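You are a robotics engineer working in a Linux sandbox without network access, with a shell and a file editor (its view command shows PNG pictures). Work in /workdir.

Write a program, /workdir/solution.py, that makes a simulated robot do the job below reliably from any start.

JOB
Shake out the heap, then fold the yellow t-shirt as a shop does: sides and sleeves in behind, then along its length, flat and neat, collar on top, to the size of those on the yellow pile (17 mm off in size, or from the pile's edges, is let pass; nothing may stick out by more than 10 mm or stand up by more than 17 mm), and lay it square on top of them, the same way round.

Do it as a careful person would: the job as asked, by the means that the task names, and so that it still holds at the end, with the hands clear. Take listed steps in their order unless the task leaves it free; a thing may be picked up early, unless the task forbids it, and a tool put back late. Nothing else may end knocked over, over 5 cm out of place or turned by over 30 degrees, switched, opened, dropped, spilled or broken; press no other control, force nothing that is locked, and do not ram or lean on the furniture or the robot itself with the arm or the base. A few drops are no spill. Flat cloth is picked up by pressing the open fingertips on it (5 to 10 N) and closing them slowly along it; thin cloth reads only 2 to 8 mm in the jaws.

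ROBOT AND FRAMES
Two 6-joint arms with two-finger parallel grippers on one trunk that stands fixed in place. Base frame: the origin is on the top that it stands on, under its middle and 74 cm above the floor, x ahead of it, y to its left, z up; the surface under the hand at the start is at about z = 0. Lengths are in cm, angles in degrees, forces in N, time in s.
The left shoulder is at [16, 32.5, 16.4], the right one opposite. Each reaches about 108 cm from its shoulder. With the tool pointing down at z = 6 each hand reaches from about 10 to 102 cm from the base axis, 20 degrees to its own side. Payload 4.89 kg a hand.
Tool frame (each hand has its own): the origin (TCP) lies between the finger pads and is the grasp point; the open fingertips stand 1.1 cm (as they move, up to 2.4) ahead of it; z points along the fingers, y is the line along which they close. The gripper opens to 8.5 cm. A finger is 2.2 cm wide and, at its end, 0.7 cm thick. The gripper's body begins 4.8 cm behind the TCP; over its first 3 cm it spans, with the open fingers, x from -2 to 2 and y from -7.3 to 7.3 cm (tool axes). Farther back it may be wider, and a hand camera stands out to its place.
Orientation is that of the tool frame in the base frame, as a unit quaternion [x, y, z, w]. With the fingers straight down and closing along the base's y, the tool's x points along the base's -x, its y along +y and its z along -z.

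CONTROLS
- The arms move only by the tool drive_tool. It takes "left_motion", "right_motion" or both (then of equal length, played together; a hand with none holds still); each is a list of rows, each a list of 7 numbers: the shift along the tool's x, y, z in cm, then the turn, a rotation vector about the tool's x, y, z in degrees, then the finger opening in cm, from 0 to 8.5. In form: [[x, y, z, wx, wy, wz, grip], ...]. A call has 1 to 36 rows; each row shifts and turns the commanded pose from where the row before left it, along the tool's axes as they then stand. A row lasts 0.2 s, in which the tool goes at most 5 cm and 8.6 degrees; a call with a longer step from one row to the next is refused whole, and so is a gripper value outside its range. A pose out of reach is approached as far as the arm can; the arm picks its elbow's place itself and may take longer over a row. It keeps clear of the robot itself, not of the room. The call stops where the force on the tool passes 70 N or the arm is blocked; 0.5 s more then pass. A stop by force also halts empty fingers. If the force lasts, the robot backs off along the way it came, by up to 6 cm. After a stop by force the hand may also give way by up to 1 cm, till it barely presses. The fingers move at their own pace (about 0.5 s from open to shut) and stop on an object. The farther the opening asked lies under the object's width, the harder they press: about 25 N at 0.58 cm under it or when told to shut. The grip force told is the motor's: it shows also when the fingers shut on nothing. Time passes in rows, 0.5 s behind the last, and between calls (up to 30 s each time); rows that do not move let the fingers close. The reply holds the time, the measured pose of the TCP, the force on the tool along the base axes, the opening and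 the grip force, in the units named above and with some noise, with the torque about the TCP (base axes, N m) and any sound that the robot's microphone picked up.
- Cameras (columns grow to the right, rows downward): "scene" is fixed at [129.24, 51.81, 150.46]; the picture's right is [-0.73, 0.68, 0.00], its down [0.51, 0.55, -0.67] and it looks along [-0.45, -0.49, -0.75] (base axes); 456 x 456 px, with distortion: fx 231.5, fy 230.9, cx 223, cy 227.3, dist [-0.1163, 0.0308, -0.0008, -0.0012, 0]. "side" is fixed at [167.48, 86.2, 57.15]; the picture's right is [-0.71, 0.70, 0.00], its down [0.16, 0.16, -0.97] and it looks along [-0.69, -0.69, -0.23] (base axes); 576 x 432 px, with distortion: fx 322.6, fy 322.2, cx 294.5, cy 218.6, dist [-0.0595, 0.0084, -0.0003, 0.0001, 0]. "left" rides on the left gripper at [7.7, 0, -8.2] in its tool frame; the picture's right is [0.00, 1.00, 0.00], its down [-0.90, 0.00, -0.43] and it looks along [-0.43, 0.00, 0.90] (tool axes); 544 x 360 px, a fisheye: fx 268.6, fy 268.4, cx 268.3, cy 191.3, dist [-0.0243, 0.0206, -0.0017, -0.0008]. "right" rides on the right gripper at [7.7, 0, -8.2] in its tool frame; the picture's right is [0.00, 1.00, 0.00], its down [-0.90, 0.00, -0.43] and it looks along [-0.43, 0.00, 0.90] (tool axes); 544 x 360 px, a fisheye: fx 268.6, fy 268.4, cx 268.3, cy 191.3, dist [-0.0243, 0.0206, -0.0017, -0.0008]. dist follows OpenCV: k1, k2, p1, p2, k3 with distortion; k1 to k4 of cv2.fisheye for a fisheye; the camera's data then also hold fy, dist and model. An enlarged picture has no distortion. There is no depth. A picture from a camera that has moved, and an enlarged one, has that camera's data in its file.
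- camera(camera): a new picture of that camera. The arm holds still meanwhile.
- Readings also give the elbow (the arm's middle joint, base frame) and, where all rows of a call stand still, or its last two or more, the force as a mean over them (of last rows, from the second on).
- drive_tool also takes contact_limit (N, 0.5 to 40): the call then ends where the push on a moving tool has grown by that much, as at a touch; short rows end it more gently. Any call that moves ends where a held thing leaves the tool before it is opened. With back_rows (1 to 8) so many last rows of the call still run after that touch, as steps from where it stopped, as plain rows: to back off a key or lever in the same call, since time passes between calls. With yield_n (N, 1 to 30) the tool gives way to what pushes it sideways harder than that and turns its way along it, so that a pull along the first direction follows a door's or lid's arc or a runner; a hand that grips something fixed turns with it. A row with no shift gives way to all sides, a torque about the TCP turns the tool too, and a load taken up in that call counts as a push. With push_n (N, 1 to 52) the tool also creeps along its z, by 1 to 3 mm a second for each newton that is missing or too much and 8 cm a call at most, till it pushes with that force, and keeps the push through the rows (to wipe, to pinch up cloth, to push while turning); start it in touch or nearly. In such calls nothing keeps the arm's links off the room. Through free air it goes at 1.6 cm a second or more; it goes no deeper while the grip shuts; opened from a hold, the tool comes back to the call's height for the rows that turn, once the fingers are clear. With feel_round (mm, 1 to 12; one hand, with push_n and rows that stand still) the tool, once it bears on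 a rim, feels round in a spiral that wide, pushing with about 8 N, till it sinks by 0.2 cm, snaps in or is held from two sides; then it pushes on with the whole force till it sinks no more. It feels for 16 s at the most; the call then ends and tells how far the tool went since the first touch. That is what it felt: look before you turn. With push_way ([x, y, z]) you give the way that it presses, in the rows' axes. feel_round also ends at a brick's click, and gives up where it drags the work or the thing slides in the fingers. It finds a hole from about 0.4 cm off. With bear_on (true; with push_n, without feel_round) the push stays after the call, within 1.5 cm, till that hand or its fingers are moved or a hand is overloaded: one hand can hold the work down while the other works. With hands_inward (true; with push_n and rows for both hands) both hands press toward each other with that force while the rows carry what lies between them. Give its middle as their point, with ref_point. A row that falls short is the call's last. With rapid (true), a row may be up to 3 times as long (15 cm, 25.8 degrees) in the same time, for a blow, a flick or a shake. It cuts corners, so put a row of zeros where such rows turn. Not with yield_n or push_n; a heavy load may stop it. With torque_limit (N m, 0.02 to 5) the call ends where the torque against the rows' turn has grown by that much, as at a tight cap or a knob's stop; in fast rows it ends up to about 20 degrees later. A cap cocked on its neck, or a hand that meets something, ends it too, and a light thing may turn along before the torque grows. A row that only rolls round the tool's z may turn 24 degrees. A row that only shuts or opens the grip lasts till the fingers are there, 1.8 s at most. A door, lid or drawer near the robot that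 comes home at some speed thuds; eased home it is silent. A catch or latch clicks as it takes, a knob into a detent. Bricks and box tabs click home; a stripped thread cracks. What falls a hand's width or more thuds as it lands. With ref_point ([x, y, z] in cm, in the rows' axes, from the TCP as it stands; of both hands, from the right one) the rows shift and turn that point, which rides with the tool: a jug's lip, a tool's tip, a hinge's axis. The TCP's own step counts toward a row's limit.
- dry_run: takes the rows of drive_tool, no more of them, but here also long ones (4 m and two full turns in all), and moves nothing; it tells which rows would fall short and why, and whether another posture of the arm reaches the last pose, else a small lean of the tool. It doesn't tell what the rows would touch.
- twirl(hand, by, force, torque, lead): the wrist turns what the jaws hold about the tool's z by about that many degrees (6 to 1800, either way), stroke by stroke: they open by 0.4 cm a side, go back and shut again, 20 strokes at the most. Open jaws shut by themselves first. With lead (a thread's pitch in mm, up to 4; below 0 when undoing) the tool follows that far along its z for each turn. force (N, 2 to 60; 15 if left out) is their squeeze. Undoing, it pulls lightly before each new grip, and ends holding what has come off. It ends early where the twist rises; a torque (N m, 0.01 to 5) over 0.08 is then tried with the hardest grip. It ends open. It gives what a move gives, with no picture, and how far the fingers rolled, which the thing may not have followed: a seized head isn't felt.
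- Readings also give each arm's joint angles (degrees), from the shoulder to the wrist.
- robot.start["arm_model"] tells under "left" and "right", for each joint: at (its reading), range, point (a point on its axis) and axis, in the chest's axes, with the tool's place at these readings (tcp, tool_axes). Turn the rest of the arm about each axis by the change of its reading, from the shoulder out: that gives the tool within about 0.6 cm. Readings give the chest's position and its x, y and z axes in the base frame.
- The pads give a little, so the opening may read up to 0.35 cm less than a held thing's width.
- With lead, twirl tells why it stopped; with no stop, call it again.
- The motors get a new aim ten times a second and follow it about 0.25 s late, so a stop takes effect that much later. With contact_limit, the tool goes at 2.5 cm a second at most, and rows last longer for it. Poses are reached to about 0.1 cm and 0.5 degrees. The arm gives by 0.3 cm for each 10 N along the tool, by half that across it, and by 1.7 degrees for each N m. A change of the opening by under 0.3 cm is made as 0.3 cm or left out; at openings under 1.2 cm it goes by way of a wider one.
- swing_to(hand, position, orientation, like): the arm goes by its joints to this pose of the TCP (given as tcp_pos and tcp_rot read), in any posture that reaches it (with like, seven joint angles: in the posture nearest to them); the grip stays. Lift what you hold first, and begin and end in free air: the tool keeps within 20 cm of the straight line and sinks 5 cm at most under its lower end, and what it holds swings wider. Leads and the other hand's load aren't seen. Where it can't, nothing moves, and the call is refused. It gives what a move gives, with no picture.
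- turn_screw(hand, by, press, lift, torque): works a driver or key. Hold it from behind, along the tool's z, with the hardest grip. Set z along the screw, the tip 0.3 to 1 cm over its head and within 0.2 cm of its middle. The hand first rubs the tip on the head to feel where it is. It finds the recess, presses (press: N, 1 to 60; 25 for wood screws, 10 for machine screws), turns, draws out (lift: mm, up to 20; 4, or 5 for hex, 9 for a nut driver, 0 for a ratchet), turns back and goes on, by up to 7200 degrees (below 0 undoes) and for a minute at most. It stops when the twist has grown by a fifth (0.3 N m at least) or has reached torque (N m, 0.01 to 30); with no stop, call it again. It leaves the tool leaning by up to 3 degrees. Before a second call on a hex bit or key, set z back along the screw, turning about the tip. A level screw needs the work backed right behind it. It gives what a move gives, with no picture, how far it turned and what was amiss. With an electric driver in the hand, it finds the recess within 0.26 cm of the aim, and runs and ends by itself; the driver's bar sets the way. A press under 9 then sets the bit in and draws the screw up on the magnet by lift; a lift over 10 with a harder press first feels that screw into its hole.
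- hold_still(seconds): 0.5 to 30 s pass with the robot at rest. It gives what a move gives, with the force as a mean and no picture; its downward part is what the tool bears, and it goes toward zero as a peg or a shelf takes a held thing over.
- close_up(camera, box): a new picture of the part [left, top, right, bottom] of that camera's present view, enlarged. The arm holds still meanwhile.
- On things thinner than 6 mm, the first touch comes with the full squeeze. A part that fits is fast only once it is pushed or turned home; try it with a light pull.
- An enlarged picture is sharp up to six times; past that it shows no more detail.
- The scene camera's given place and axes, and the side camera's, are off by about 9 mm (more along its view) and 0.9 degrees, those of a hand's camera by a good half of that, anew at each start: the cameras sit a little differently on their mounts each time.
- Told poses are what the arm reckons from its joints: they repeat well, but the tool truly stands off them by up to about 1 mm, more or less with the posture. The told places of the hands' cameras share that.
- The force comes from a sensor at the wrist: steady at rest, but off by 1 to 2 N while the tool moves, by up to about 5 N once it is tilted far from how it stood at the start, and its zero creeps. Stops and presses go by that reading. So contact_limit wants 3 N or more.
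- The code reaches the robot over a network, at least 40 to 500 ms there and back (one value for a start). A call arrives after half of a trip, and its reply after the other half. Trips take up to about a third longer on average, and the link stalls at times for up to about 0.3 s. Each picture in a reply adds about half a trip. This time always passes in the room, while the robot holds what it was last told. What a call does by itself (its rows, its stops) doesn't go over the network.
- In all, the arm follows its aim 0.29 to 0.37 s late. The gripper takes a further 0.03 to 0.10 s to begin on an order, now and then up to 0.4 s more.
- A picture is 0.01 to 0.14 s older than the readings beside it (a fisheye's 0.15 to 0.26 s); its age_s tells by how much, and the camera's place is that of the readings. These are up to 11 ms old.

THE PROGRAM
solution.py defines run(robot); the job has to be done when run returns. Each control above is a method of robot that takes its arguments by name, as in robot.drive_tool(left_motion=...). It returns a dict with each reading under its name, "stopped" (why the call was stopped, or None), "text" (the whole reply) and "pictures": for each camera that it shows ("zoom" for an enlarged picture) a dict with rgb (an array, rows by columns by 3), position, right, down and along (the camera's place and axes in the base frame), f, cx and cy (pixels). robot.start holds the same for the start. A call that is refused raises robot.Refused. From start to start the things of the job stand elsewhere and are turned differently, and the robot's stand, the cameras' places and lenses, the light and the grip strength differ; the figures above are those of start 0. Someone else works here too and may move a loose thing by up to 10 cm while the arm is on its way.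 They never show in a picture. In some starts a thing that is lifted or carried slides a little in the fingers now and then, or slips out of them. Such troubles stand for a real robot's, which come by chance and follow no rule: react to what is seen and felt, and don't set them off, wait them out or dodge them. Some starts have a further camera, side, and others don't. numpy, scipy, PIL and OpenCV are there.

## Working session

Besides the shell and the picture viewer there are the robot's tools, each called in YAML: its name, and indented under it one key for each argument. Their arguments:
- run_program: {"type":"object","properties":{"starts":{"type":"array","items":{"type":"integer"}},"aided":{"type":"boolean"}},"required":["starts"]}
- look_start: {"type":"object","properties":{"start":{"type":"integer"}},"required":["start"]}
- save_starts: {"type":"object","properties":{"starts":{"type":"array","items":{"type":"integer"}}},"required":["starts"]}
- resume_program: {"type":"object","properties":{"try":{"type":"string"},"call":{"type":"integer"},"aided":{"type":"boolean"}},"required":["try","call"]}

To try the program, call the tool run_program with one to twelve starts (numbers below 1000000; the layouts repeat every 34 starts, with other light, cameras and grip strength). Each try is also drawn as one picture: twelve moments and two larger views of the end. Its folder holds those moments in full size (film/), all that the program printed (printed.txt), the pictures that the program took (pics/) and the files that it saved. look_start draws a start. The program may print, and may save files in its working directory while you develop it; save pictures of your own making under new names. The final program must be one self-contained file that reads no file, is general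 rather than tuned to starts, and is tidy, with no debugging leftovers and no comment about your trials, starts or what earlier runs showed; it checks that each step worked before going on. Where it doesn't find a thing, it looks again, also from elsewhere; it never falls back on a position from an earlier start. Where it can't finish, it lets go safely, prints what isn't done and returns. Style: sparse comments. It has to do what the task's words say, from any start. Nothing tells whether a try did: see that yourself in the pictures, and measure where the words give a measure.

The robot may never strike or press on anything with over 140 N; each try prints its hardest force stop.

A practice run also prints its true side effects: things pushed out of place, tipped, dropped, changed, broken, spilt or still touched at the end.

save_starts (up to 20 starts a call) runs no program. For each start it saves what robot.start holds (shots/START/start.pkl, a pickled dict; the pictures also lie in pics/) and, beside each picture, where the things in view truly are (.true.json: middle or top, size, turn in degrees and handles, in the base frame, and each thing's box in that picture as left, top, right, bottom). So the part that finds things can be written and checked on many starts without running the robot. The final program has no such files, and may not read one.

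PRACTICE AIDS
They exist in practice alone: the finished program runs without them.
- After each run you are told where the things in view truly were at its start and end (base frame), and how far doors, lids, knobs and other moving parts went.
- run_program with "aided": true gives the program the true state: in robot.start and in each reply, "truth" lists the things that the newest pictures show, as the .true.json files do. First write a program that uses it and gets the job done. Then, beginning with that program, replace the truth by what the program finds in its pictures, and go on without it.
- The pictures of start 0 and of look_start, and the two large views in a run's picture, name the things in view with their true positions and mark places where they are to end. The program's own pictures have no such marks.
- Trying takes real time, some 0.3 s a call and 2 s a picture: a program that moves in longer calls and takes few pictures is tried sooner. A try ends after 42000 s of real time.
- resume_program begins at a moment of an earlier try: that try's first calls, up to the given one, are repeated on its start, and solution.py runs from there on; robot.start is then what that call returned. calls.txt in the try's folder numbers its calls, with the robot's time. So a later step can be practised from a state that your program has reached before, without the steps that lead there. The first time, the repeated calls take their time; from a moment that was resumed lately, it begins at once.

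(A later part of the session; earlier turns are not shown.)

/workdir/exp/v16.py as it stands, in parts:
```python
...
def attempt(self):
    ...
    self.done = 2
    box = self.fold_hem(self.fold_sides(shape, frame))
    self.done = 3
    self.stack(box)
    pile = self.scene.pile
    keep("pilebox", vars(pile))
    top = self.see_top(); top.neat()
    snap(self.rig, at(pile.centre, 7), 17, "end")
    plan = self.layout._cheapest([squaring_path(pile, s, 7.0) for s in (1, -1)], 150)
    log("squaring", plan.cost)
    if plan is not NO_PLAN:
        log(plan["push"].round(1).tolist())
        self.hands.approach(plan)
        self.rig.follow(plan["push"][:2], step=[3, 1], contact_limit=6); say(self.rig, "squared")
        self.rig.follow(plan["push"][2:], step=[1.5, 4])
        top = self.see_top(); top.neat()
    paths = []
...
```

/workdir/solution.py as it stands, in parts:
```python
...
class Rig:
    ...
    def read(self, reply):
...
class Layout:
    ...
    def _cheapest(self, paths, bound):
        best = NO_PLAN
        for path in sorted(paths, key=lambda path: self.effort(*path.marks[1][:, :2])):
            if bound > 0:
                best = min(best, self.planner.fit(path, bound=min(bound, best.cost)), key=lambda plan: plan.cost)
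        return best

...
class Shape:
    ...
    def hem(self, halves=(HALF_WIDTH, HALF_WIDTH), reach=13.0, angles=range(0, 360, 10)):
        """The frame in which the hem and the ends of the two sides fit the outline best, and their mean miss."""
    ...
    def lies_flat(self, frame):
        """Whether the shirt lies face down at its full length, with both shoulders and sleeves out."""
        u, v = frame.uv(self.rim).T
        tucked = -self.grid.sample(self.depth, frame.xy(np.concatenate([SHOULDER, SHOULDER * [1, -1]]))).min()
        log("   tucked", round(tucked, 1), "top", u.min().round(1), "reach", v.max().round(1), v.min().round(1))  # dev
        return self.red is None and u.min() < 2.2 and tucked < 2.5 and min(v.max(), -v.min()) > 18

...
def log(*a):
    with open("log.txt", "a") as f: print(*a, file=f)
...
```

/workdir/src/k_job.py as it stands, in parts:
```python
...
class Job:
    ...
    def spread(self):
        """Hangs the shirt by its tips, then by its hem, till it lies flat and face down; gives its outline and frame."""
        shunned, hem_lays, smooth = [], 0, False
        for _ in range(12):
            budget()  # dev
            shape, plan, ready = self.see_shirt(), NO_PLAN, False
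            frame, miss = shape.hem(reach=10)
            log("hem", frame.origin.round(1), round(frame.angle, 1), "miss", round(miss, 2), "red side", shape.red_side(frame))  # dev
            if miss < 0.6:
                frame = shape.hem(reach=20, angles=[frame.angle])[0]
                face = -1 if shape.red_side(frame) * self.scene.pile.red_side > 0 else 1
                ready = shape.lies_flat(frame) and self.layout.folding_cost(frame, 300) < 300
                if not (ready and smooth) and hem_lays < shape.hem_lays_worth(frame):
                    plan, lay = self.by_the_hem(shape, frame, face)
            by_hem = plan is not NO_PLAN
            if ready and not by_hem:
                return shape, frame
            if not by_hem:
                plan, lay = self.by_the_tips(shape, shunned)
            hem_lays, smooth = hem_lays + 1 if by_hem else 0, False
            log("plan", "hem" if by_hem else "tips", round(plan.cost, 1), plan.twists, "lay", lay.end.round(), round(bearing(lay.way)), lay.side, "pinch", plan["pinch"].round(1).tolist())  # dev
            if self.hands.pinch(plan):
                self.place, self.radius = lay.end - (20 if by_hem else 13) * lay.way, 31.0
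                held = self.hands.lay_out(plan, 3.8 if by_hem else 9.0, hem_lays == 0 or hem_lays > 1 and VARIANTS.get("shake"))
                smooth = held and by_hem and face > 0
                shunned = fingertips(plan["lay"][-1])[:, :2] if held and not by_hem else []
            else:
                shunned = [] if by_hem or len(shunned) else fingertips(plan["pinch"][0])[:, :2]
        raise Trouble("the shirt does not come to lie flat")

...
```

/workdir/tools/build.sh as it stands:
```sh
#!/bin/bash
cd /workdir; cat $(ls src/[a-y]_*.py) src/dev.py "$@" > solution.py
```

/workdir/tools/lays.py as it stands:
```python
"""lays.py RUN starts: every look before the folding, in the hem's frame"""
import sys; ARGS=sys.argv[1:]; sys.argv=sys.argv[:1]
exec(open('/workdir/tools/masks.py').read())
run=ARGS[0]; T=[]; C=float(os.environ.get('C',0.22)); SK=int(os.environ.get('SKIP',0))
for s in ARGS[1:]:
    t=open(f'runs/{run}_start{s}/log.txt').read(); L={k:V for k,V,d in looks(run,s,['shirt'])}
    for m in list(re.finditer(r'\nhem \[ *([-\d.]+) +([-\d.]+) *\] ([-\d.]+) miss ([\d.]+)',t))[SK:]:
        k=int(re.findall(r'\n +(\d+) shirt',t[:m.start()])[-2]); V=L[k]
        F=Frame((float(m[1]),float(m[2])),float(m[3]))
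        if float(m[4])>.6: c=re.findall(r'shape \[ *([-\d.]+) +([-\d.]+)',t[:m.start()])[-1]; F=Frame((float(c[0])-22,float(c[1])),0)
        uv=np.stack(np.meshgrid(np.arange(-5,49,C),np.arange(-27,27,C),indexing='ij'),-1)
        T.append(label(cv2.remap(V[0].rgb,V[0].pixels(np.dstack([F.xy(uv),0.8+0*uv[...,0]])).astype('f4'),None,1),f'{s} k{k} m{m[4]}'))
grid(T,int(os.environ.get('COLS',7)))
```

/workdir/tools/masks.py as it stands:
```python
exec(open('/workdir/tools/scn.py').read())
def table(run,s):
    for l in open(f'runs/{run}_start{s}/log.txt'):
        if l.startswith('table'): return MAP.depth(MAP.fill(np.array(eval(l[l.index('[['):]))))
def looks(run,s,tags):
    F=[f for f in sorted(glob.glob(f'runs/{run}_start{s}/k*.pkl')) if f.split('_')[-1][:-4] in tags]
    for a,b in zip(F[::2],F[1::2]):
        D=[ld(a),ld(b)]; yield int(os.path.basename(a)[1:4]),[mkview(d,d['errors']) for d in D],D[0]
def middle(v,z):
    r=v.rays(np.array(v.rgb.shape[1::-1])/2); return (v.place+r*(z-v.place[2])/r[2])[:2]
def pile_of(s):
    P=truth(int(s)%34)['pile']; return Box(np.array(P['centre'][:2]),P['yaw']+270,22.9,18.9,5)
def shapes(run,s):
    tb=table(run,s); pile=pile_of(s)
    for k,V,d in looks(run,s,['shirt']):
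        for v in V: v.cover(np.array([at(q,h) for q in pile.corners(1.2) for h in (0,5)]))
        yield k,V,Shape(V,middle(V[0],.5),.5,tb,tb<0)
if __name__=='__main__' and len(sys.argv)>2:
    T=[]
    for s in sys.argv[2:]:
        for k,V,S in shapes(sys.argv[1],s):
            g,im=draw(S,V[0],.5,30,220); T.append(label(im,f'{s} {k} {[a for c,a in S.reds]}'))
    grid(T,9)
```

```bash
cd /workdir; grep -E "^(plan|hem|gap|pinched|AGAIN|moved.*left)|shirt \[\[" runs/015_start0/log.txt | cut -c1-220; echo; grep -E "^(plan|hem|gap|pinched|AGAIN|moved.*left)|shirt \[\[" runs/015_start7/log.txt | cut -c1-220; C=0.25 COLS=6 OMP_NUM_THREADS=1 python tools/lays.py 015 0 7 | tail -3
```

```text
    11 shirt [[6.6, 23.7, 0.1], [12.4, 19.3, 0.1], [9.1, 8.0, 0.1], [14.1, 27.8, 0.1]] [16.9, 11.0, 0.5] 0.21 11.1 real=441
    12 shirt [[6.6, 23.7, 0.1], [12.4, 19.3, 0.1], [9.1, 8.0, 0.1], [14.1, 27.8, 0.1]] [16.9, 11.0, 0.5] 0.21 11.1 real=455
hem [-26.   19.3] 4.7 miss 1.45 red side 0.0
plan tips 31.0 (240, 150) lay [28. 20.] 90 -1 pinch [[[14.3, 28.2, 2.5, 135.4, 17.8, -17.5, 0.0], [8.6, 7.7, 2.4, 225.4, 3.5, 3.6, 0.0]]]
pinched t=102.1 real=763 l:[14.41, 28.04, 3.03] F[-1.4, 0.6, 7.7] w0.2 r:[8.61, 7.65, 2.79] F[0.4, -0.8, 5.9] w0.28 
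moved t=105.3 real=852 l:[23.26, 13.11, 29.97] F[0.5, 0.2, 0.8] w0.0 r:[9.49, -5.0, 29.86] F[0.5, -0.5, -1.1] w0.28 stopped in row 12 (left hand): the held thing left the tool; the commanded pose is now the measured one
    13 shirt [[19.3, -23.8, 0.2], [4.3, -8.0, 0.3], [7.1, 22.3, 0.9], [2.1, -21.8, 0.1]] [6.6, 0.6, 0.1] 0.41 5.1 real=1440
    14 shirt [[19.3, -23.8, 0.2], [4.3, -8.0, 0.3], [7.1, 22.3, 0.9], [2.1, -21.8, 0.1]] [6.6, 0.6, 0.1] 0.41 5.1 real=1515
    15 shirt [[19.3, -23.8, 0.2], [4.3, -8.0, 0.3], [7.1, 22.3, 0.9], [2.1, -21.8, 0.1]] [6.6, 0.6, 0.1] 0.41 5.1 real=1610
    16 shirt [[19.3, -23.8, 0.2], [4.3, -8.0, 0.3], [7.1, 22.3, 0.9], [2.1, -21.8, 0.1]] [6.6, 0.6, 0.1] 0.41 5.1 real=1732
hem [-26.7  -9.9] 7.4 miss 1.02 red side 0.0
plan tips 10.3 (180, 60) lay [11.  3.] 165 -1 pinch [[[6.6, 20.3, 2.5, 105.6, 4.0, -14.5, 0.0], [18.6, -22.0, 2.5, 165.6, 19.4, -5.0, 0.0]]]
pinched t=165.8 real=2179 l:[6.67, 20.32, 2.73] F[-0.7, 1.9, 6.9] w0.48 r:[18.68, -21.9, 2.86] F[-1.4, 3.5, 9.1] w0.39 
gap 49.5
    17 shirt [[1.1, -20.7, 0.3], [26.5, -3.9, 0.8], [17.1, 24.3, 1.7], [34.3, -13.8, 0.3]] [31.3, 11.7, 0.2] 0.61 3.9 real=2807
    18 shirt [[1.1, -20.7, 0.3], [26.5, -3.9, 0.8], [17.1, 24.3, 1.7], [34.3, -13.8, 0.3]] [31.3, 11.7, 0.2] 0.61 3.9 real=2825
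hem [-9.6  1.1] 359.9 miss 0.77 red side 0.0
plan tips 8.7 (0, 270) lay [11.  3.] 165 -1 pinch [[[28.0, 15.8, 2.4, -125.1, 2.9, 4.1, 0.0], [3.2, -19.0, 2.5, 324.9, -16.4, 11.5, 0.0]]]
pinched t=214.1 real=3048 l:[28.02, 15.72, 2.55] F[-10.0, 5.2, 47.0] w0.39 r:[3.2, -19.05, 3.08] F[0.2, -0.3, 1.9] w0.39 
gap 47.8

    11 shirt [[16.7, 12.3, 0.1], [11.0, 16.8, 0.1], [14.3, 28.0, 0.1], [9.2, 8.3, 0.1]] [6.5, 25.1, 0.5] 0.2 11.1 real=414
    12 shirt [[16.7, 12.3, 0.1], [11.0, 16.8, 0.1], [14.3, 28.0, 0.1], [9.2, 8.3, 0.1]] [6.5, 25.1, 0.5] 0.2 11.1 real=432
hem [-25.5  13. ] 0.7 miss 1.38 red side 0.0
plan tips 17.6 (240, 270) lay [16.  6.] 150 -1 pinch [[[14.7, 27.7, 2.5, 135.8, 17.9, -17.4, 0.0], [9.8, 7.3, 2.4, 345.8, 29.1, -7.3, 0.0]]]
pinched t=99.3 real=671 l:[14.78, 27.62, 2.79] F[-0.9, 0.0, 4.1] w0.26 r:[9.96, 7.3, 3.07] F[1.0, 1.6, 4.7] w0.0 
    13 shirt [[16.7, 12.3, 0.1], [11.1, 16.9, 0.1], [13.1, 28.1, 0.1], [9.5, 8.7, 0.1]] [6.4, 25.1, 0.5] 0.2 10.7 real=772
    14 shirt [[16.7, 12.3, 0.1], [11.1, 16.9, 0.1], [13.1, 28.1, 0.1], [9.5, 8.7, 0.1]] [6.4, 25.1, 0.5] 0.2 10.7 real=783
hem [-25.    5.7] 371.0 miss 1.39 red side 0.0
plan tips 12.3 (150, 30) lay [16.  6.] 150 -1 pinch [[[6.1, 24.7, 2.5, 84.6, -2.3, -24.9, 0.0], [14.1, 8.0, 2.5, 144.6, 16.3, -11.6, 0.0]]]
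pinched t=137.6 real=1063 l:[6.06, 24.57, 3.14] F[1.3, 0.8, 6.1] w0.77 r:[14.16, 8.09, 2.77] F[-0.8, 2.2, 6.8] w0.51 
gap 27.1
moved t=147.3 real=1404 l:[66.57, 0.84, 47.15] F[0.1, 0.2, -1.3] w0.35 r:[46.97, -34.29, 47.53] F[0.1, 0.4, -0.3] w0.0 stopped in row 2 (right hand): the held thing left the tool; the commanded pose is now the measured o
    15 shirt [[54.0, -6.5, 0.5], [53.5, 4.1, 1.3], [36.6, 15.3, 0.7], [40.8, 12.8, 0.1]] [24.1, 23.6, 0.3] 0.38 5.0 real=1724
    16 shirt [[54.0, -6.5, 0.5], [53.5, 4.1, 1.3], [36.6, 15.3, 0.7], [40.8, 12.8, 0.1]] [24.1, 23.6, 0.3] 0.38 5.0 real=1736
hem [ 21.1 -21.5] 55.7 miss 1.74 red side 16.56007032973466
plan tips 9.2 (180, 0) lay [16.  6.] 150 -1 pinch [[[22.4, 24.9, 2.4, 135.0, 7.1, -7.1, 0.0], [52.8, -5.5, 2.4, 135.0, 7.1, -7.1, 0.0]]]
pinched t=186.0 real=1904 l:[22.49, 24.91, 2.78] F[-2.6, 0.8, 9.6] w0.32 r:[52.9, -5.4, 2.77] F[0.4, 1.6, 8.3] w0.35 
gap 49.6
    17 shirt [[1.1, -10.6, 0.8], [31.1, -13.5, 1.3], [41.5, 18.1, 0.4], [31.6, -2.3, 0.1]] [29.3, 23.7, 0.2] 0.59 2.3 real=2455
    18 shirt [[1.1, -10.6, 0.8], [31.1, -13.5, 1.3], [41.5, 18.1, 0.4], [31.6, -2.3, 0.1]] [29.3, 23.7, 0.2] 0.59 2.3 real=2475
    19 shirt [[1.1, -10.6, 0.8], [31.1, -13.5, 1.3], [41.5, 18.1, 0.4], [31.6, -2.3, 0.1]] [29.3, 23.7, 0.2] 0.59 2.3 real=2494
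    20 shirt [[1.1, -10.6, 0.8], [31.1, -13.5, 1.3], [41.5, 18.1, 0.4], [31.6, -2.3, 0.1]] [29.3, 23.7, 0.2] 0.59 2.3 real=2508
hem [19.9 31.6] 265.3 miss 0.75 red side 3.7896515336787284
plan tips 9.4 (60, 60) lay [16.  6.] 150 -1 pinch [[[41.0, 17.3, 2.4, -83.5, -0.6, 5.0, 0.0], [4.2, -9.8, 2.4, 96.5, 0.6, -5.0, 0.0]]]
pinched t=243.6 real=2675 l:[41.0, 17.3, 2.67] F[0.4, -0.1, 4.0] w0.38 r:[4.28, -9.67, 2.81] F[0.0, 1.0, 9.1] w0.45 
gap 50.5
```

View /workdir/view/g.png

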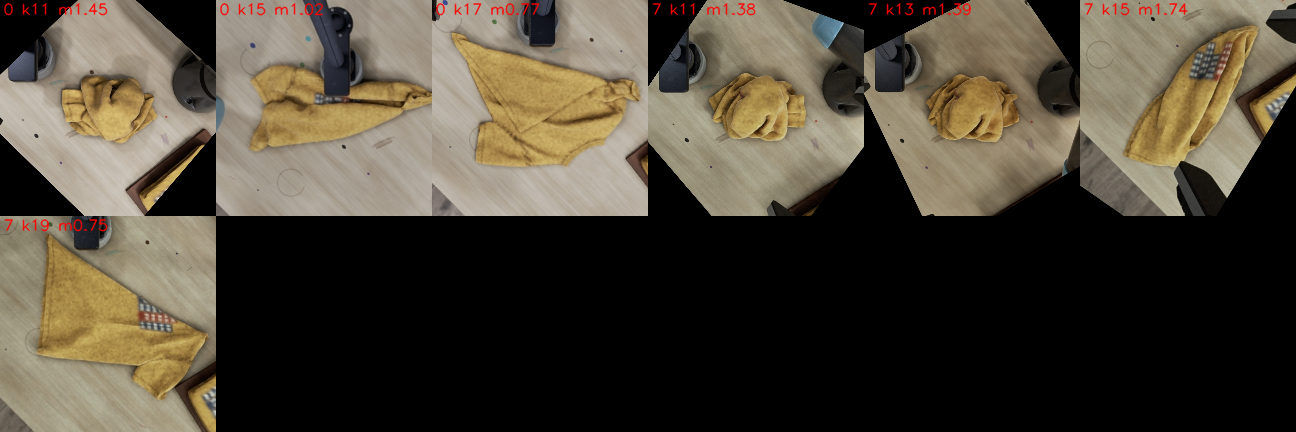

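```bash
cd /workdir; python - <<'E'
def sub(f,a,b):
    s=open(f).read(); assert s.count(a)==1,(f,a,s.count(a)); open(f,'w').write(s.replace(a,b))
sub('src/k_job.py','            if miss < 0.6:\n','            if miss < 0.85:\n')
sub('src/k_job.py','ready = shape.lies_flat(frame) and','ready = miss < 0.6 and shape.lies_flat(frame) and')
sub('src/k_job.py','''                frame = shape.hem(reach=20, angles=[frame.angle])[0]
                face''','''                frame = shape.hem(reach=20, angles=[frame.angle])[0] if miss < 0.6 else frame
                face''')
s=open('exp/v16.py').read()
s=s.replace('''    plan = self.layout._cheapest([squaring''','''    try:
        extras(self, pile, top)
    except Trouble as e:
        log("EXTRAS", e)


def extras(self, pile, top):
    plan = self.layout._cheapest([squaring''')
open('exp/v16.py','w').write(s)
E
tools/build.sh exp/v16.py; export OMP_NUM_THREADS=1; python tools/sim.py 2 > /tmp/o2.txt 2>&1;  grep -hE "^==|tug|squaring|pat|AGAIN|TROUB|Error|plan" /tmp/o2.txt | cut -c1-200; rm -rf old/src016; cp -r src old/src016; cp solution.py /tmp/sol16.py
cat > /tmp/allfake.sh <<'E'
#!/bin/bash
# usage: allfake.sh SOL starts...
export OMP_NUM_THREADS=1 SOL=$1; shift; cd /workdir; mkdir -p /tmp/fake
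printf "%s\n" "$@" | xargs -P 2 -I{} sh -c 'timeout 900 python tools/sim.py {} > /tmp/fake/{}.txt 2>&1'
E
chmod +x /tmp/allfake.sh; nohup /tmp/allfake.sh /tmp/sol16.py 0 1 3 4 5 6 7 8 9 10 11 13 14 16 17 18 19 21 22 23 24 25 26 27 29 30 31 33 >/dev/null 2>&1 &
```

```text
== start 2
plan tips 10.8 (0, 0) lay [ 35. -24.] -90 1 pinch [[[29.8, -3.3, 2.4, -59.3, -5.1, 8.6, 0.0], [39.2, -19.1, 2.4, 120.7, 5.1, -8.6, 0.0]]]
plan hem 42.1 (0, 0) lay [57. -5.] 0 1 pinch [[[20.8, 8.3, 2.4, 0.0, -5.0, 0.0, 0.0], [49.0, 8.3, 2.5, 180.0, -20.0, 0.0, 0.0]]]
tug -18.226674671819463 4.5
   FAKE tugged 4.5
   FAKE tugged -4.5
squaring 0.23728473006950573
pat 0.015555555555555557 [ 4.5 -6. ]
== end 2 done clock 255 awake 42 minroom 2.9 cpu 103
```

```bash
cd /workdir; cmp solution.py /tmp/sol16.py && echo same; ls runs | tail -3; pgrep -f tools/sim.py | wc -l; grep -h "^== end" /tmp/fake/*.txt | head -40
```

```text
same
015_start5
015_start7
015_start9
7
== end 0 done clock 243 awake 43 minroom 3.2 cpu 110
== end 1 done clock 289 awake 53 minroom 2.8 cpu 115
== end 10 done clock 184 awake 39 minroom 2.8 cpu 55
== end 11 done clock 216 awake 51 minroom 2.5 cpu 63
== end 12 rect clock 911 awake 256 minroom 3.7 cpu 176
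== end 13 done clock 216 awake 50 minroom 2.8 cpu 74
== end 14 done clock 186 awake 40 minroom 2.9 cpu 60
== end 15 rect clock 913 awake 256 minroom 3.7 cpu 145
== end 16 done clock 186 awake 41 minroom 2.9 cpu 62
== end 17 done clock 204 awake 50 minroom 3.6 cpu 69
== end 18 done clock 188 awake 41 minroom 2.8 cpu 69
== end 19 done clock 209 awake 50 minroom 2.5 cpu 71
== end 20 rect clock 1163 awake 270 minroom 3.0 cpu 188
== end 21 done clock 204 awake 49 minroom 2.5 cpu 63
== end 22 done clock 178 awake 40 minroom 2.9 cpu 68
== end 23 done clock 239 awake 51 minroom 2.8 cpu 88
== end 24 done clock 193 awake 40 minroom 3.5 cpu 77
== end 25 rect clock 1439 awake 509 minroom 4.0 cpu 305
== end 26 done clock 177 awake 38 minroom 3.6 cpu 56
== end 27 done clock 244 awake 50 minroom 2.8 cpu 70
== end 29 done clock 211 awake 49 minroom 4.5 cpu 62
== end 3 done clock 267 awake 52 minroom 2.8 cpu 120
== end 30 done clock 267 awake 39 minroom 2.8 cpu 96
== end 31 done clock 216 awake 53 minroom 2.8 cpu 72
== end 33 done clock 227 awake 51 minroom 2.8 cpu 61
== end 4 done clock 262 awake 41 minroom 3.3 cpu 111
== end 5 done clock 284 awake 55 minroom 2.8 cpu 126
== end 6 done clock 217 awake 41 minroom 2.8 cpu 112
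== end 9 done clock 208 awake 48 minroom 3.0 cpu 65
```

run_program:
  starts: [1,2,5,9,0,4,7,25,19,11,8,26]
  aided: true

```text
start 1: the program ran to its end; ended at 439 s after 175 calls; force stops 0; side effects: none; picture: runs/016_start1/film.png
truly, at the start (base frame, cm): yellow t-shirt middle [10.8, 17.6, 3.2], its own corners (two of the hem, then the upper outer ends) [[16.7, 12.3, 0.1], [11.0, 16.8, 0.1], [14.3, 28.0, 0.1], [9.2, 8.3, 0.1]], the middle of its top edge [6.5, 25.1, 0.5], 20% lying open; folded yellow t-shirt middle [41.6, 32.8, 3.9], turned 76.0 degrees; folded yellow t-shirt middle [42.0, 33.6, 1.8], turned 74.0 degrees; stock board middle [41.7, 33.1, 0.4], turned 75.0 degrees
truly, at the end (base frame, cm): yellow t-shirt middle [43.5, 32.8, 6.3], its own corners (two of the hem, then the upper outer ends) [[33.3, 29.9, 5.4], [36.4, 37.6, 5.3], [41.0, 30.4, 7.0], [42.0, 36.4, 6.9]], the middle of its top edge [31.7, 34.9, 5.1], 27% lying open; folded yellow t-shirt middle [41.6, 32.9, 3.9], turned 75.0 degrees; folded yellow t-shirt middle [42.0, 33.6, 1.8], turned 74.0 degrees; stock board middle [41.7, 33.1, 0.4], turned 75.0 degrees; green glazed pot middle [56.9, 34.3, -16.8], turned 45.0 degrees

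start 2: the program ran to its end; ended at 437 s after 157 calls; force stops 0; side effects: none; picture: runs/016_start2/film.png
truly, at the start (base frame, cm): yellow t-shirt middle [34.8, -10.1, 3.2], its own corners (two of the hem, then the upper outer ends) [[26.9, -10.5, 0.1], [34.1, -9.6, 0.1], [39.7, -19.9, 0.1], [29.3, -2.4, 0.1]], the middle of its top edge [43.2, -12.3, 0.5], 20% lying open; folded yellow t-shirt middle [33.4, -47.1, 3.9], turned -90.0 degrees; folded yellow t-shirt middle [33.6, -47.7, 1.8], turned -91.0 degrees; stock board middle [33.5, -47.4, 0.4], turned -90.0 degrees; fern print tea towel middle [51.4, 32.2, 2.9], its own corners [[40.6, 35.4, 0.1], [48.2, 25.8, 0.1], [54.9, 26.1, 0.1], [49.9, 41.2, 0.1]], 22% lying open
truly, at the end (base frame, cm): yellow t-shirt middle [31.6, -46.9, 6.3], its own corners (two of the hem, then the upper outer ends) [[40.1, -41.9, 5.8], [39.1, -50.3, 5.4], [34.1, -43.5, 6.8], [33.9, -52.3, 7.2]], the middle of its top edge [43.8, -46.0, 5.1], 27% lying open; folded yellow t-shirt middle [33.4, -47.2, 3.9], turned -90.0 degrees; folded yellow t-shirt middle [33.5, -47.8, 1.8], turned -92.0 degrees; stock board middle [33.4, -47.4, 0.4], turned -90.0 degrees

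start 5: the program ran to its end; ended at 443 s after 164 calls; force stops 0; side effects: none; picture: runs/016_start5/film.png
truly, at the start (base frame, cm): yellow t-shirt middle [10.8, 17.6, 3.2], its own corners (two of the hem, then the upper outer ends) [[16.7, 12.3, 0.1], [11.0, 16.8, 0.1], [14.3, 28.0, 0.1], [9.2, 8.3, 0.1]], the middle of its top edge [6.5, 25.1, 0.5], 20% lying open; folded yellow t-shirt middle [31.2, 42.3, 3.9], turned 55.0 degrees; folded yellow t-shirt middle [30.8, 42.5, 1.8], turned 53.0 degrees; stock board middle [31.3, 42.6, 0.4], turned 54.0 degrees
truly, at the end (base frame, cm): yellow t-shirt middle [31.8, 41.3, 6.3], its own corners (two of the hem, then the upper outer ends) [[21.9, 43.3, 5.5], [27.4, 49.7, 5.5], [26.7, 40.0, 6.7], [30.5, 44.9, 6.3]], the middle of its top edge [22.0, 47.4, 5.1], 28% lying open; folded yellow t-shirt middle [31.1, 42.1, 3.9], turned 55.0 degrees; folded yellow t-shirt middle [30.8, 42.5, 1.8], turned 53.0 degrees; stock board middle [31.3, 42.6, 0.4], turned 54.0 degrees
truly, parts that move: brown carton right bottom flap turns from 90 (shut) to 0 (open) degrees: -0 at the start, -0 to -0 on the way, -0 at the end

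start 9: the program ran to its end; ended at 490 s after 175 calls; force stops 0; side effects: none; picture: runs/016_start9/film.png
truly, at the start (base frame, cm): yellow t-shirt middle [44.8, -10.1, 3.2], its own corners (two of the hem, then the upper outer ends) [[36.9, -10.5, 0.1], [44.1, -9.6, 0.1], [49.7, -19.9, 0.1], [39.3, -2.4, 0.1]], the middle of its top edge [53.2, -12.3, 0.5], 20% lying open; folded yellow t-shirt middle [42.3, -44.8, 3.9], turned -58.0 degrees; fern print tea towel middle [61.4, 32.2, 2.9], its own corners [[50.6, 35.4, 0.1], [58.2, 25.8, 0.1], [64.9, 26.1, 0.1], [59.9, 41.2, 0.1]], 22% lying open; folded yellow t-shirt middle [42.6, -45.5, 1.8], turned -60.0 degrees; stock board middle [42.5, -45.0, 0.4], turned -59.0 degrees
truly, at the end (base frame, cm): yellow t-shirt middle [40.5, -45.7, 6.2], its own corners (two of the hem, then the upper outer ends) [[46.2, -37.6, 5.4], [50.7, -45.9, 5.4], [40.5, -40.1, 5.9], [45.5, -44.1, 6.1]], the middle of its top edge [50.5, -38.7, 5.1], 28% lying open; folded yellow t-shirt middle [42.3, -44.9, 3.9], turned -59.0 degrees; folded yellow t-shirt middle [42.6, -45.6, 1.8], turned -60.0 degrees; stock board middle [42.5, -45.0, 0.4], turned -59.0 degrees

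start 0: the program ran to its end; ended at 471 s after 169 calls; force stops 0; side effects: none; picture: runs/016_start0/film.png
truly, at the start (base frame, cm): yellow t-shirt middle [12.5, 18.5, 3.2], its own corners (two of the hem, then the upper outer ends) [[6.6, 23.7, 0.1], [12.4, 19.3, 0.1], [9.1, 8.0, 0.1], [14.1, 27.8, 0.1]], the middle of its top edge [16.9, 11.0, 0.5], 21% lying open; folded yellow t-shirt middle [33.2, 38.7, 3.9], turned 39.0 degrees; folded yellow t-shirt middle [34.0, 39.5, 1.8], turned 37.0 degrees; stock board middle [33.4, 38.9, 0.4], turned 38.0 degrees
truly, at the end (base frame, cm): yellow t-shirt middle [34.1, 38.0, 6.1], its own corners (two of the hem, then the upper outer ends) [[23.5, 42.3, 5.7], [33.3, 50.6, 5.9], [31.3, 39.4, 6.2], [35.2, 42.1, 7.1]], the middle of its top edge [25.8, 45.3, 5.2], 28% lying open; folded yellow t-shirt middle [33.2, 38.7, 3.9], turned 39.0 degrees; folded yellow t-shirt middle [34.0, 39.5, 1.8], turned 37.0 degrees; stock board middle [33.4, 38.9, 0.4], turned 38.0 degrees

start 4: the program ran to its end; ended at 387 s after 133 calls; force stops 0; side effects: none; picture: runs/016_start4/film.png
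truly, at the start (base frame, cm): yellow t-shirt middle [10.8, 17.6, 3.2], its own corners (two of the hem, then the upper outer ends) [[16.7, 12.3, 0.1], [11.0, 16.8, 0.1], [14.3, 28.0, 0.1], [9.2, 8.3, 0.1]], the middle of its top edge [6.5, 25.1, 0.5], 20% lying open; folded yellow t-shirt middle [34.4, 38.4, 3.9], turned 60.0 degrees; folded yellow t-shirt middle [34.2, 38.7, 1.8], turned 59.0 degrees; stock board middle [34.6, 38.7, 0.4], turned 60.0 degrees
truly, at the end (base frame, cm): yellow t-shirt middle [45.6, 0.1, 0.8], its own corners (two of the hem, then the upper outer ends) [[61.3, 19.0, 1.8], [67.9, -0.2, -2.2], [37.1, -12.1, 1.8], [36.0, -4.7, 1.7]], the middle of its top edge [30.2, -12.0, 0.2], 57% lying open
Beginning again: a side of the shirt stays out

start 7: the program ran to its end; ended at 317 s after 102 calls; force stops 0; side effects: none; picture: runs/016_start7/film.png
truly, at the start (base frame, cm): yellow t-shirt middle [10.8, 17.6, 3.2], its own corners (two of the hem, then the upper outer ends) [[16.7, 12.3, 0.1], [11.0, 16.8, 0.1], [14.3, 28.0, 0.1], [9.2, 8.3, 0.1]], the middle of its top edge [6.5, 25.1, 0.5], 20% lying open; folded yellow t-shirt middle [41.6, 36.9, 3.9], turned 33.0 degrees; folded yellow t-shirt middle [42.3, 37.5, 1.8], turned 31.0 degrees; stock board middle [41.8, 37.1, 0.4], turned 32.0 degrees
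truly, at the end (base frame, cm): yellow t-shirt middle [16.9, 3.2, 1.1], its own corners (two of the hem, then the upper outer ends) [[6.0, -22.3, 0.2], [30.1, -4.5, 0.2], [13.0, 28.1, 1.0], [25.5, 2.7, 1.7]], the middle of its top edge [24.2, 14.4, 0.2], 42% lying open; gift tag box middle [-6.0, -24.4, -17.7], turned 48.0 degrees; brown carton left bottom flap middle [8.3, -14.7, -18.7], turned to 0.0 degrees (shut 90.0, open 0.0); brown carton left wall middle [2.5, -8.8, -18.7], turned to 2.0 degrees (shut 90.0, open 0.0); order tray middle [-11.0, -22.3, -18.9], turned 45.0 degrees; folded yellow t-shirt middle [41.6, 36.9, 3.9], turned 33.0 degrees; folded yellow t-shirt middle [42.3, 37.5, 1.8], turned 31.0 degrees; stock board middle [41.8, 37.1, 0.4], turned 32.0 degrees; brown carton back wall middle [14.5, 3.2, -18.4], turned to 178.0 degrees (shut 90.0, open 0.0); fern print tea towel middle [-30.9, -0.5, 2.9], its own corners [[-25.5, -10.5, 0.1], [-24.1, 1.7, 0.1], [-29.0, 6.2, 0.1], [-36.1, -8.0, 0.1]], 22% lying open; brown carton back bottom flap middle [20.6, -2.9, -18.4], turned to 0.0 degrees (shut 90.0, open 0.0); lower roller middle [0.2, -16.8, -33.6], turned 45.0 degrees; top roller middle [-4.5, -22.8, -33.6], turned 45.0 degrees; roller tray middle [-8.0, -18.6, -34.8], turned 45.0 degrees; house tray middle [10.8, 37.7, -34.9], turned 45.0 degrees; bed plate middle [-13.3, -13.3, -33.9], turned 45.0 degrees
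truly, parts that move: brown carton back wall turns from 90 (shut) to 0 (open) degrees: 178 at the start, 178 to 178 on the way, 178 at the end; brown carton back bottom flap turns from 90 (shut) to 0 (open) degrees: 0 at the start, 0 to 0 on the way, 0 at the end; brown carton left wall turns from 90 (shut) to 0 (open) degrees: 2 at the start, 2 to 2 on the way, 2 at the end; brown carton left bottom flap turns from 90 (shut) to 0 (open) degrees: 0 at the start, 0 to 0 on the way, 0 at the end

start 25: the program ran to its end; ended at 372 s after 137 calls; force stops 0; side effects: none; picture: runs/016_start25/film.png
truly, at the start (base frame, cm): yellow t-shirt middle [34.8, -10.1, 3.2], its own corners (two of the hem, then the upper outer ends) [[26.9, -10.5, 0.1], [34.1, -9.6, 0.1], [39.7, -19.9, 0.1], [29.3, -2.4, 0.1]], the middle of its top edge [43.2, -12.3, 0.5], 20% lying open; fern print tea towel middle [51.4, 32.2, 2.9], its own corners [[40.6, 35.4, 0.1], [48.2, 25.8, 0.1], [54.9, 26.1, 0.1], [49.9, 41.2, 0.1]], 22% lying open; folded yellow t-shirt middle [30.7, -48.8, 3.9], turned -72.0 degrees; folded yellow t-shirt middle [31.0, -49.0, 1.8], turned -74.0 degrees; stock board middle [30.8, -49.1, 0.4], turned -73.0 degrees
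truly, at the end (base frame, cm): yellow t-shirt middle [29.0, -48.6, 6.2], its own corners (two of the hem, then the upper outer ends) [[37.4, -41.7, 5.8], [39.0, -50.0, 6.0], [30.2, -44.5, 6.4], [33.1, -52.5, 7.0]], the middle of its top edge [39.0, -43.1, 5.2], 27% lying open; folded yellow t-shirt middle [30.7, -48.8, 3.9], turned -72.0 degrees; folded yellow t-shirt middle [31.0, -49.0, 1.8], turned -74.0 degrees; stock board middle [30.8, -49.1, 0.4], turned -73.0 degrees; fern print tea towel middle [51.4, 32.2, 2.9], its own corners [[40.6, 35.4, 0.1], [48.2, 25.8, 0.1], [54.9, 26.1, 0.1], [49.9, 41.2, 0.1]], 22% lying open
Looking from elsewhere: no free way for the arms

start 19: the program ran to its end; ended at 382 s after 157 calls; force stops 0; side effects: none; picture: runs/016_start19/film.png
truly, at the start (base frame, cm): yellow t-shirt middle [44.2, -11.9, 3.2], its own corners (two of the hem, then the upper outer ends) [[52.1, -11.5, 0.1], [44.9, -12.4, 0.1], [39.3, -2.1, 0.1], [49.7, -19.6, 0.1]], the middle of its top edge [35.8, -9.7, 0.5], 21% lying open; folded yellow t-shirt middle [47.6, -46.6, 3.9], turned -117.0 degrees; fern print tea towel middle [61.4, 32.2, 2.9], its own corners [[50.6, 35.4, 0.1], [58.2, 25.8, 0.1], [64.9, 26.1, 0.1], [59.9, 41.2, 0.1]], 22% lying open; folded yellow t-shirt middle [47.3, -46.6, 1.8], turned -119.0 degrees; stock board middle [47.5, -46.8, 0.4], turned -118.0 degrees
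truly, at the end (base frame, cm): yellow t-shirt middle [46.4, -45.6, 6.4], its own corners (two of the hem, then the upper outer ends) [[56.9, -47.8, 5.1], [51.9, -53.3, 5.8], [47.7, -43.2, 6.6], [48.3, -45.2, 7.0]], the middle of its top edge [57.0, -50.8, 5.1], 26% lying open; folded yellow t-shirt middle [47.6, -46.6, 3.9], turned -117.0 degrees; folded yellow t-shirt middle [47.3, -46.6, 1.8], turned -119.0 degrees; stock board middle [47.5, -46.8, 0.4], turned -118.0 degrees
truly, parts that move: brown carton back bottom flap turns from 90 (shut) to 0 (open) degrees: 0 at the start, 0 to 0 on the way, 0 at the end; brown carton left bottom flap turns from 90 (shut) to 0 (open) degrees: 0 at the start, 0 to 0 on the way, 0 at the end

start 11: the program ran to its end; ended at 478 s after 164 calls; force stops 0; side effects: none; picture: runs/016_start11/film.png
truly, at the start (base frame, cm): yellow t-shirt middle [34.8, -10.1, 3.2], its own corners (two of the hem, then the upper outer ends) [[26.9, -10.5, 0.1], [34.1, -9.6, 0.1], [39.7, -19.9, 0.1], [29.3, -2.4, 0.1]], the middle of its top edge [43.2, -12.3, 0.5], 20% lying open; folded yellow t-shirt middle [34.0, -49.7, 3.9], turned -85.0 degrees; folded yellow t-shirt middle [34.4, -49.9, 1.8], turned -87.0 degrees; stock board middle [34.0, -50.0, 0.4], turned -86.0 degrees; fern print tea towel middle [51.4, 32.2, 2.9], its own corners [[40.6, 35.4, 0.1], [48.2, 25.8, 0.1], [54.9, 26.1, 0.1], [49.9, 41.2, 0.1]], 22% lying open
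truly, at the end (base frame, cm): yellow t-shirt middle [31.0, -49.9, 6.3], its own corners (two of the hem, then the upper outer ends) [[38.6, -45.4, 5.4], [40.7, -53.5, 5.4], [32.0, -47.8, 5.5], [34.3, -52.1, 7.3]], the middle of its top edge [42.3, -48.7, 5.1], 27% lying open; folded yellow t-shirt middle [33.8, -49.6, 3.9], turned -84.0 degrees; folded yellow t-shirt middle [34.3, -49.9, 1.8], turned -86.0 degrees; stock board middle [34.0, -50.0, 0.4], turned -86.0 degrees; fern print tea towel middle [51.4, 32.2, 2.9], its own corners [[40.6, 35.4, 0.1], [48.2, 25.8, 0.1], [54.9, 26.1, 0.1], [49.9, 41.2, 0.1]], 22% lying open

start 8: the program ran to its end; ended at 313 s after 144 calls; force stops 0; side effects: kid tee on the floor; picture: runs/016_start8/film.png
truly, at the start (base frame, cm): yellow t-shirt middle [10.8, 17.6, 3.2], its own corners (two of the hem, then the upper outer ends) [[16.7, 12.3, 0.1], [11.0, 16.8, 0.1], [14.3, 28.0, 0.1], [9.2, 8.3, 0.1]], the middle of its top edge [6.5, 25.1, 0.5], 20% lying open; folded yellow t-shirt middle [39.8, 30.9, 3.9], turned 79.0 degrees; folded yellow t-shirt middle [40.2, 31.7, 1.8], turned 78.0 degrees; stock board middle [39.9, 31.2, 0.4], turned 79.0 degrees
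truly, at the end (base frame, cm): yellow t-shirt middle [62.6, -8.4, -71.6], its own corners (two of the hem, then the upper outer ends) [[66.8, 3.6, -73.8], [53.3, -13.2, -73.8], [59.6, -22.8, -73.7], [70.4, -4.0, -73.9]], the middle of its top edge [61.5, -14.3, -73.8], 23% lying open
Beginning again: the shirt is not to be seen
Beginning again: the shirt is not to be seen
Beginning again: the shirt is not to be seen
Stopped: the shirt is not to be seen. Not done: shaking the shirt out, folding it, laying it neatly on the pile.

start 26: the program ran to its end; ended at 445 s after 188 calls; force stops 0; side effects: none; picture: runs/016_start26/film.png
truly, at the start (base frame, cm): yellow t-shirt middle [10.8, 17.6, 3.2], its own corners (two of the hem, then the upper outer ends) [[16.7, 12.3, 0.1], [11.0, 16.8, 0.1], [14.3, 28.0, 0.1], [9.2, 8.3, 0.1]], the middle of its top edge [6.5, 25.1, 0.5], 20% lying open; folded yellow t-shirt middle [41.9, 32.4, 3.9], turned 70.0 degrees; folded yellow t-shirt middle [42.2, 33.1, 1.8], turned 69.0 degrees; stock board middle [42.0, 32.7, 0.4], turned 69.0 degrees
truly, at the end (base frame, cm): yellow t-shirt middle [43.5, 32.2, 6.2], its own corners (two of the hem, then the upper outer ends) [[34.2, 32.1, 5.4], [38.0, 41.6, 5.6], [39.8, 29.2, 5.9], [43.2, 37.9, 6.9]], the middle of its top edge [32.2, 37.0, 5.1], 29% lying open; folded yellow t-shirt middle [41.9, 32.4, 3.9], turned 70.0 degrees; folded yellow t-shirt middle [42.2, 33.1, 1.8], turned 69.0 degrees; stock board middle [42.0, 32.7, 0.4], turned 69.0 degrees; yellow glazed pot middle [49.1, 26.5, -16.8], turned 45.0 degrees; brown carton back bottom flap middle [20.6, -2.9, -18.4], turned to 0.0 degrees (shut 90.0, open 0.0); brown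 carton back wall middle [14.5, 3.2, -18.4], turned to 178.0 degrees (shut 90.0, open 0.0)
truly, parts that move: brown carton back wall turns from 90 (shut) to 0 (open) degrees: 178 at the start, 178 to 178 on the way, 178 at the end; brown carton back bottom flap turns from 90 (shut) to 0 (open) degrees: 0 at the start, 0 to 0 on the way, 0 at the end; brown carton back top flap turns from 90 (shut) to 0 (open) degrees: 0 at the start, 0 to 0 on the way, 0 at the end; brown carton left wall turns from 90 (shut) to 0 (open) degrees: 2 at the start, 2 to 2 on the way, 2 at the end; brown carton left bottom flap turns from 90 (shut) to 0 (open) degrees: 0 at the start, 0 to 0 on the way, 0 at the end
```

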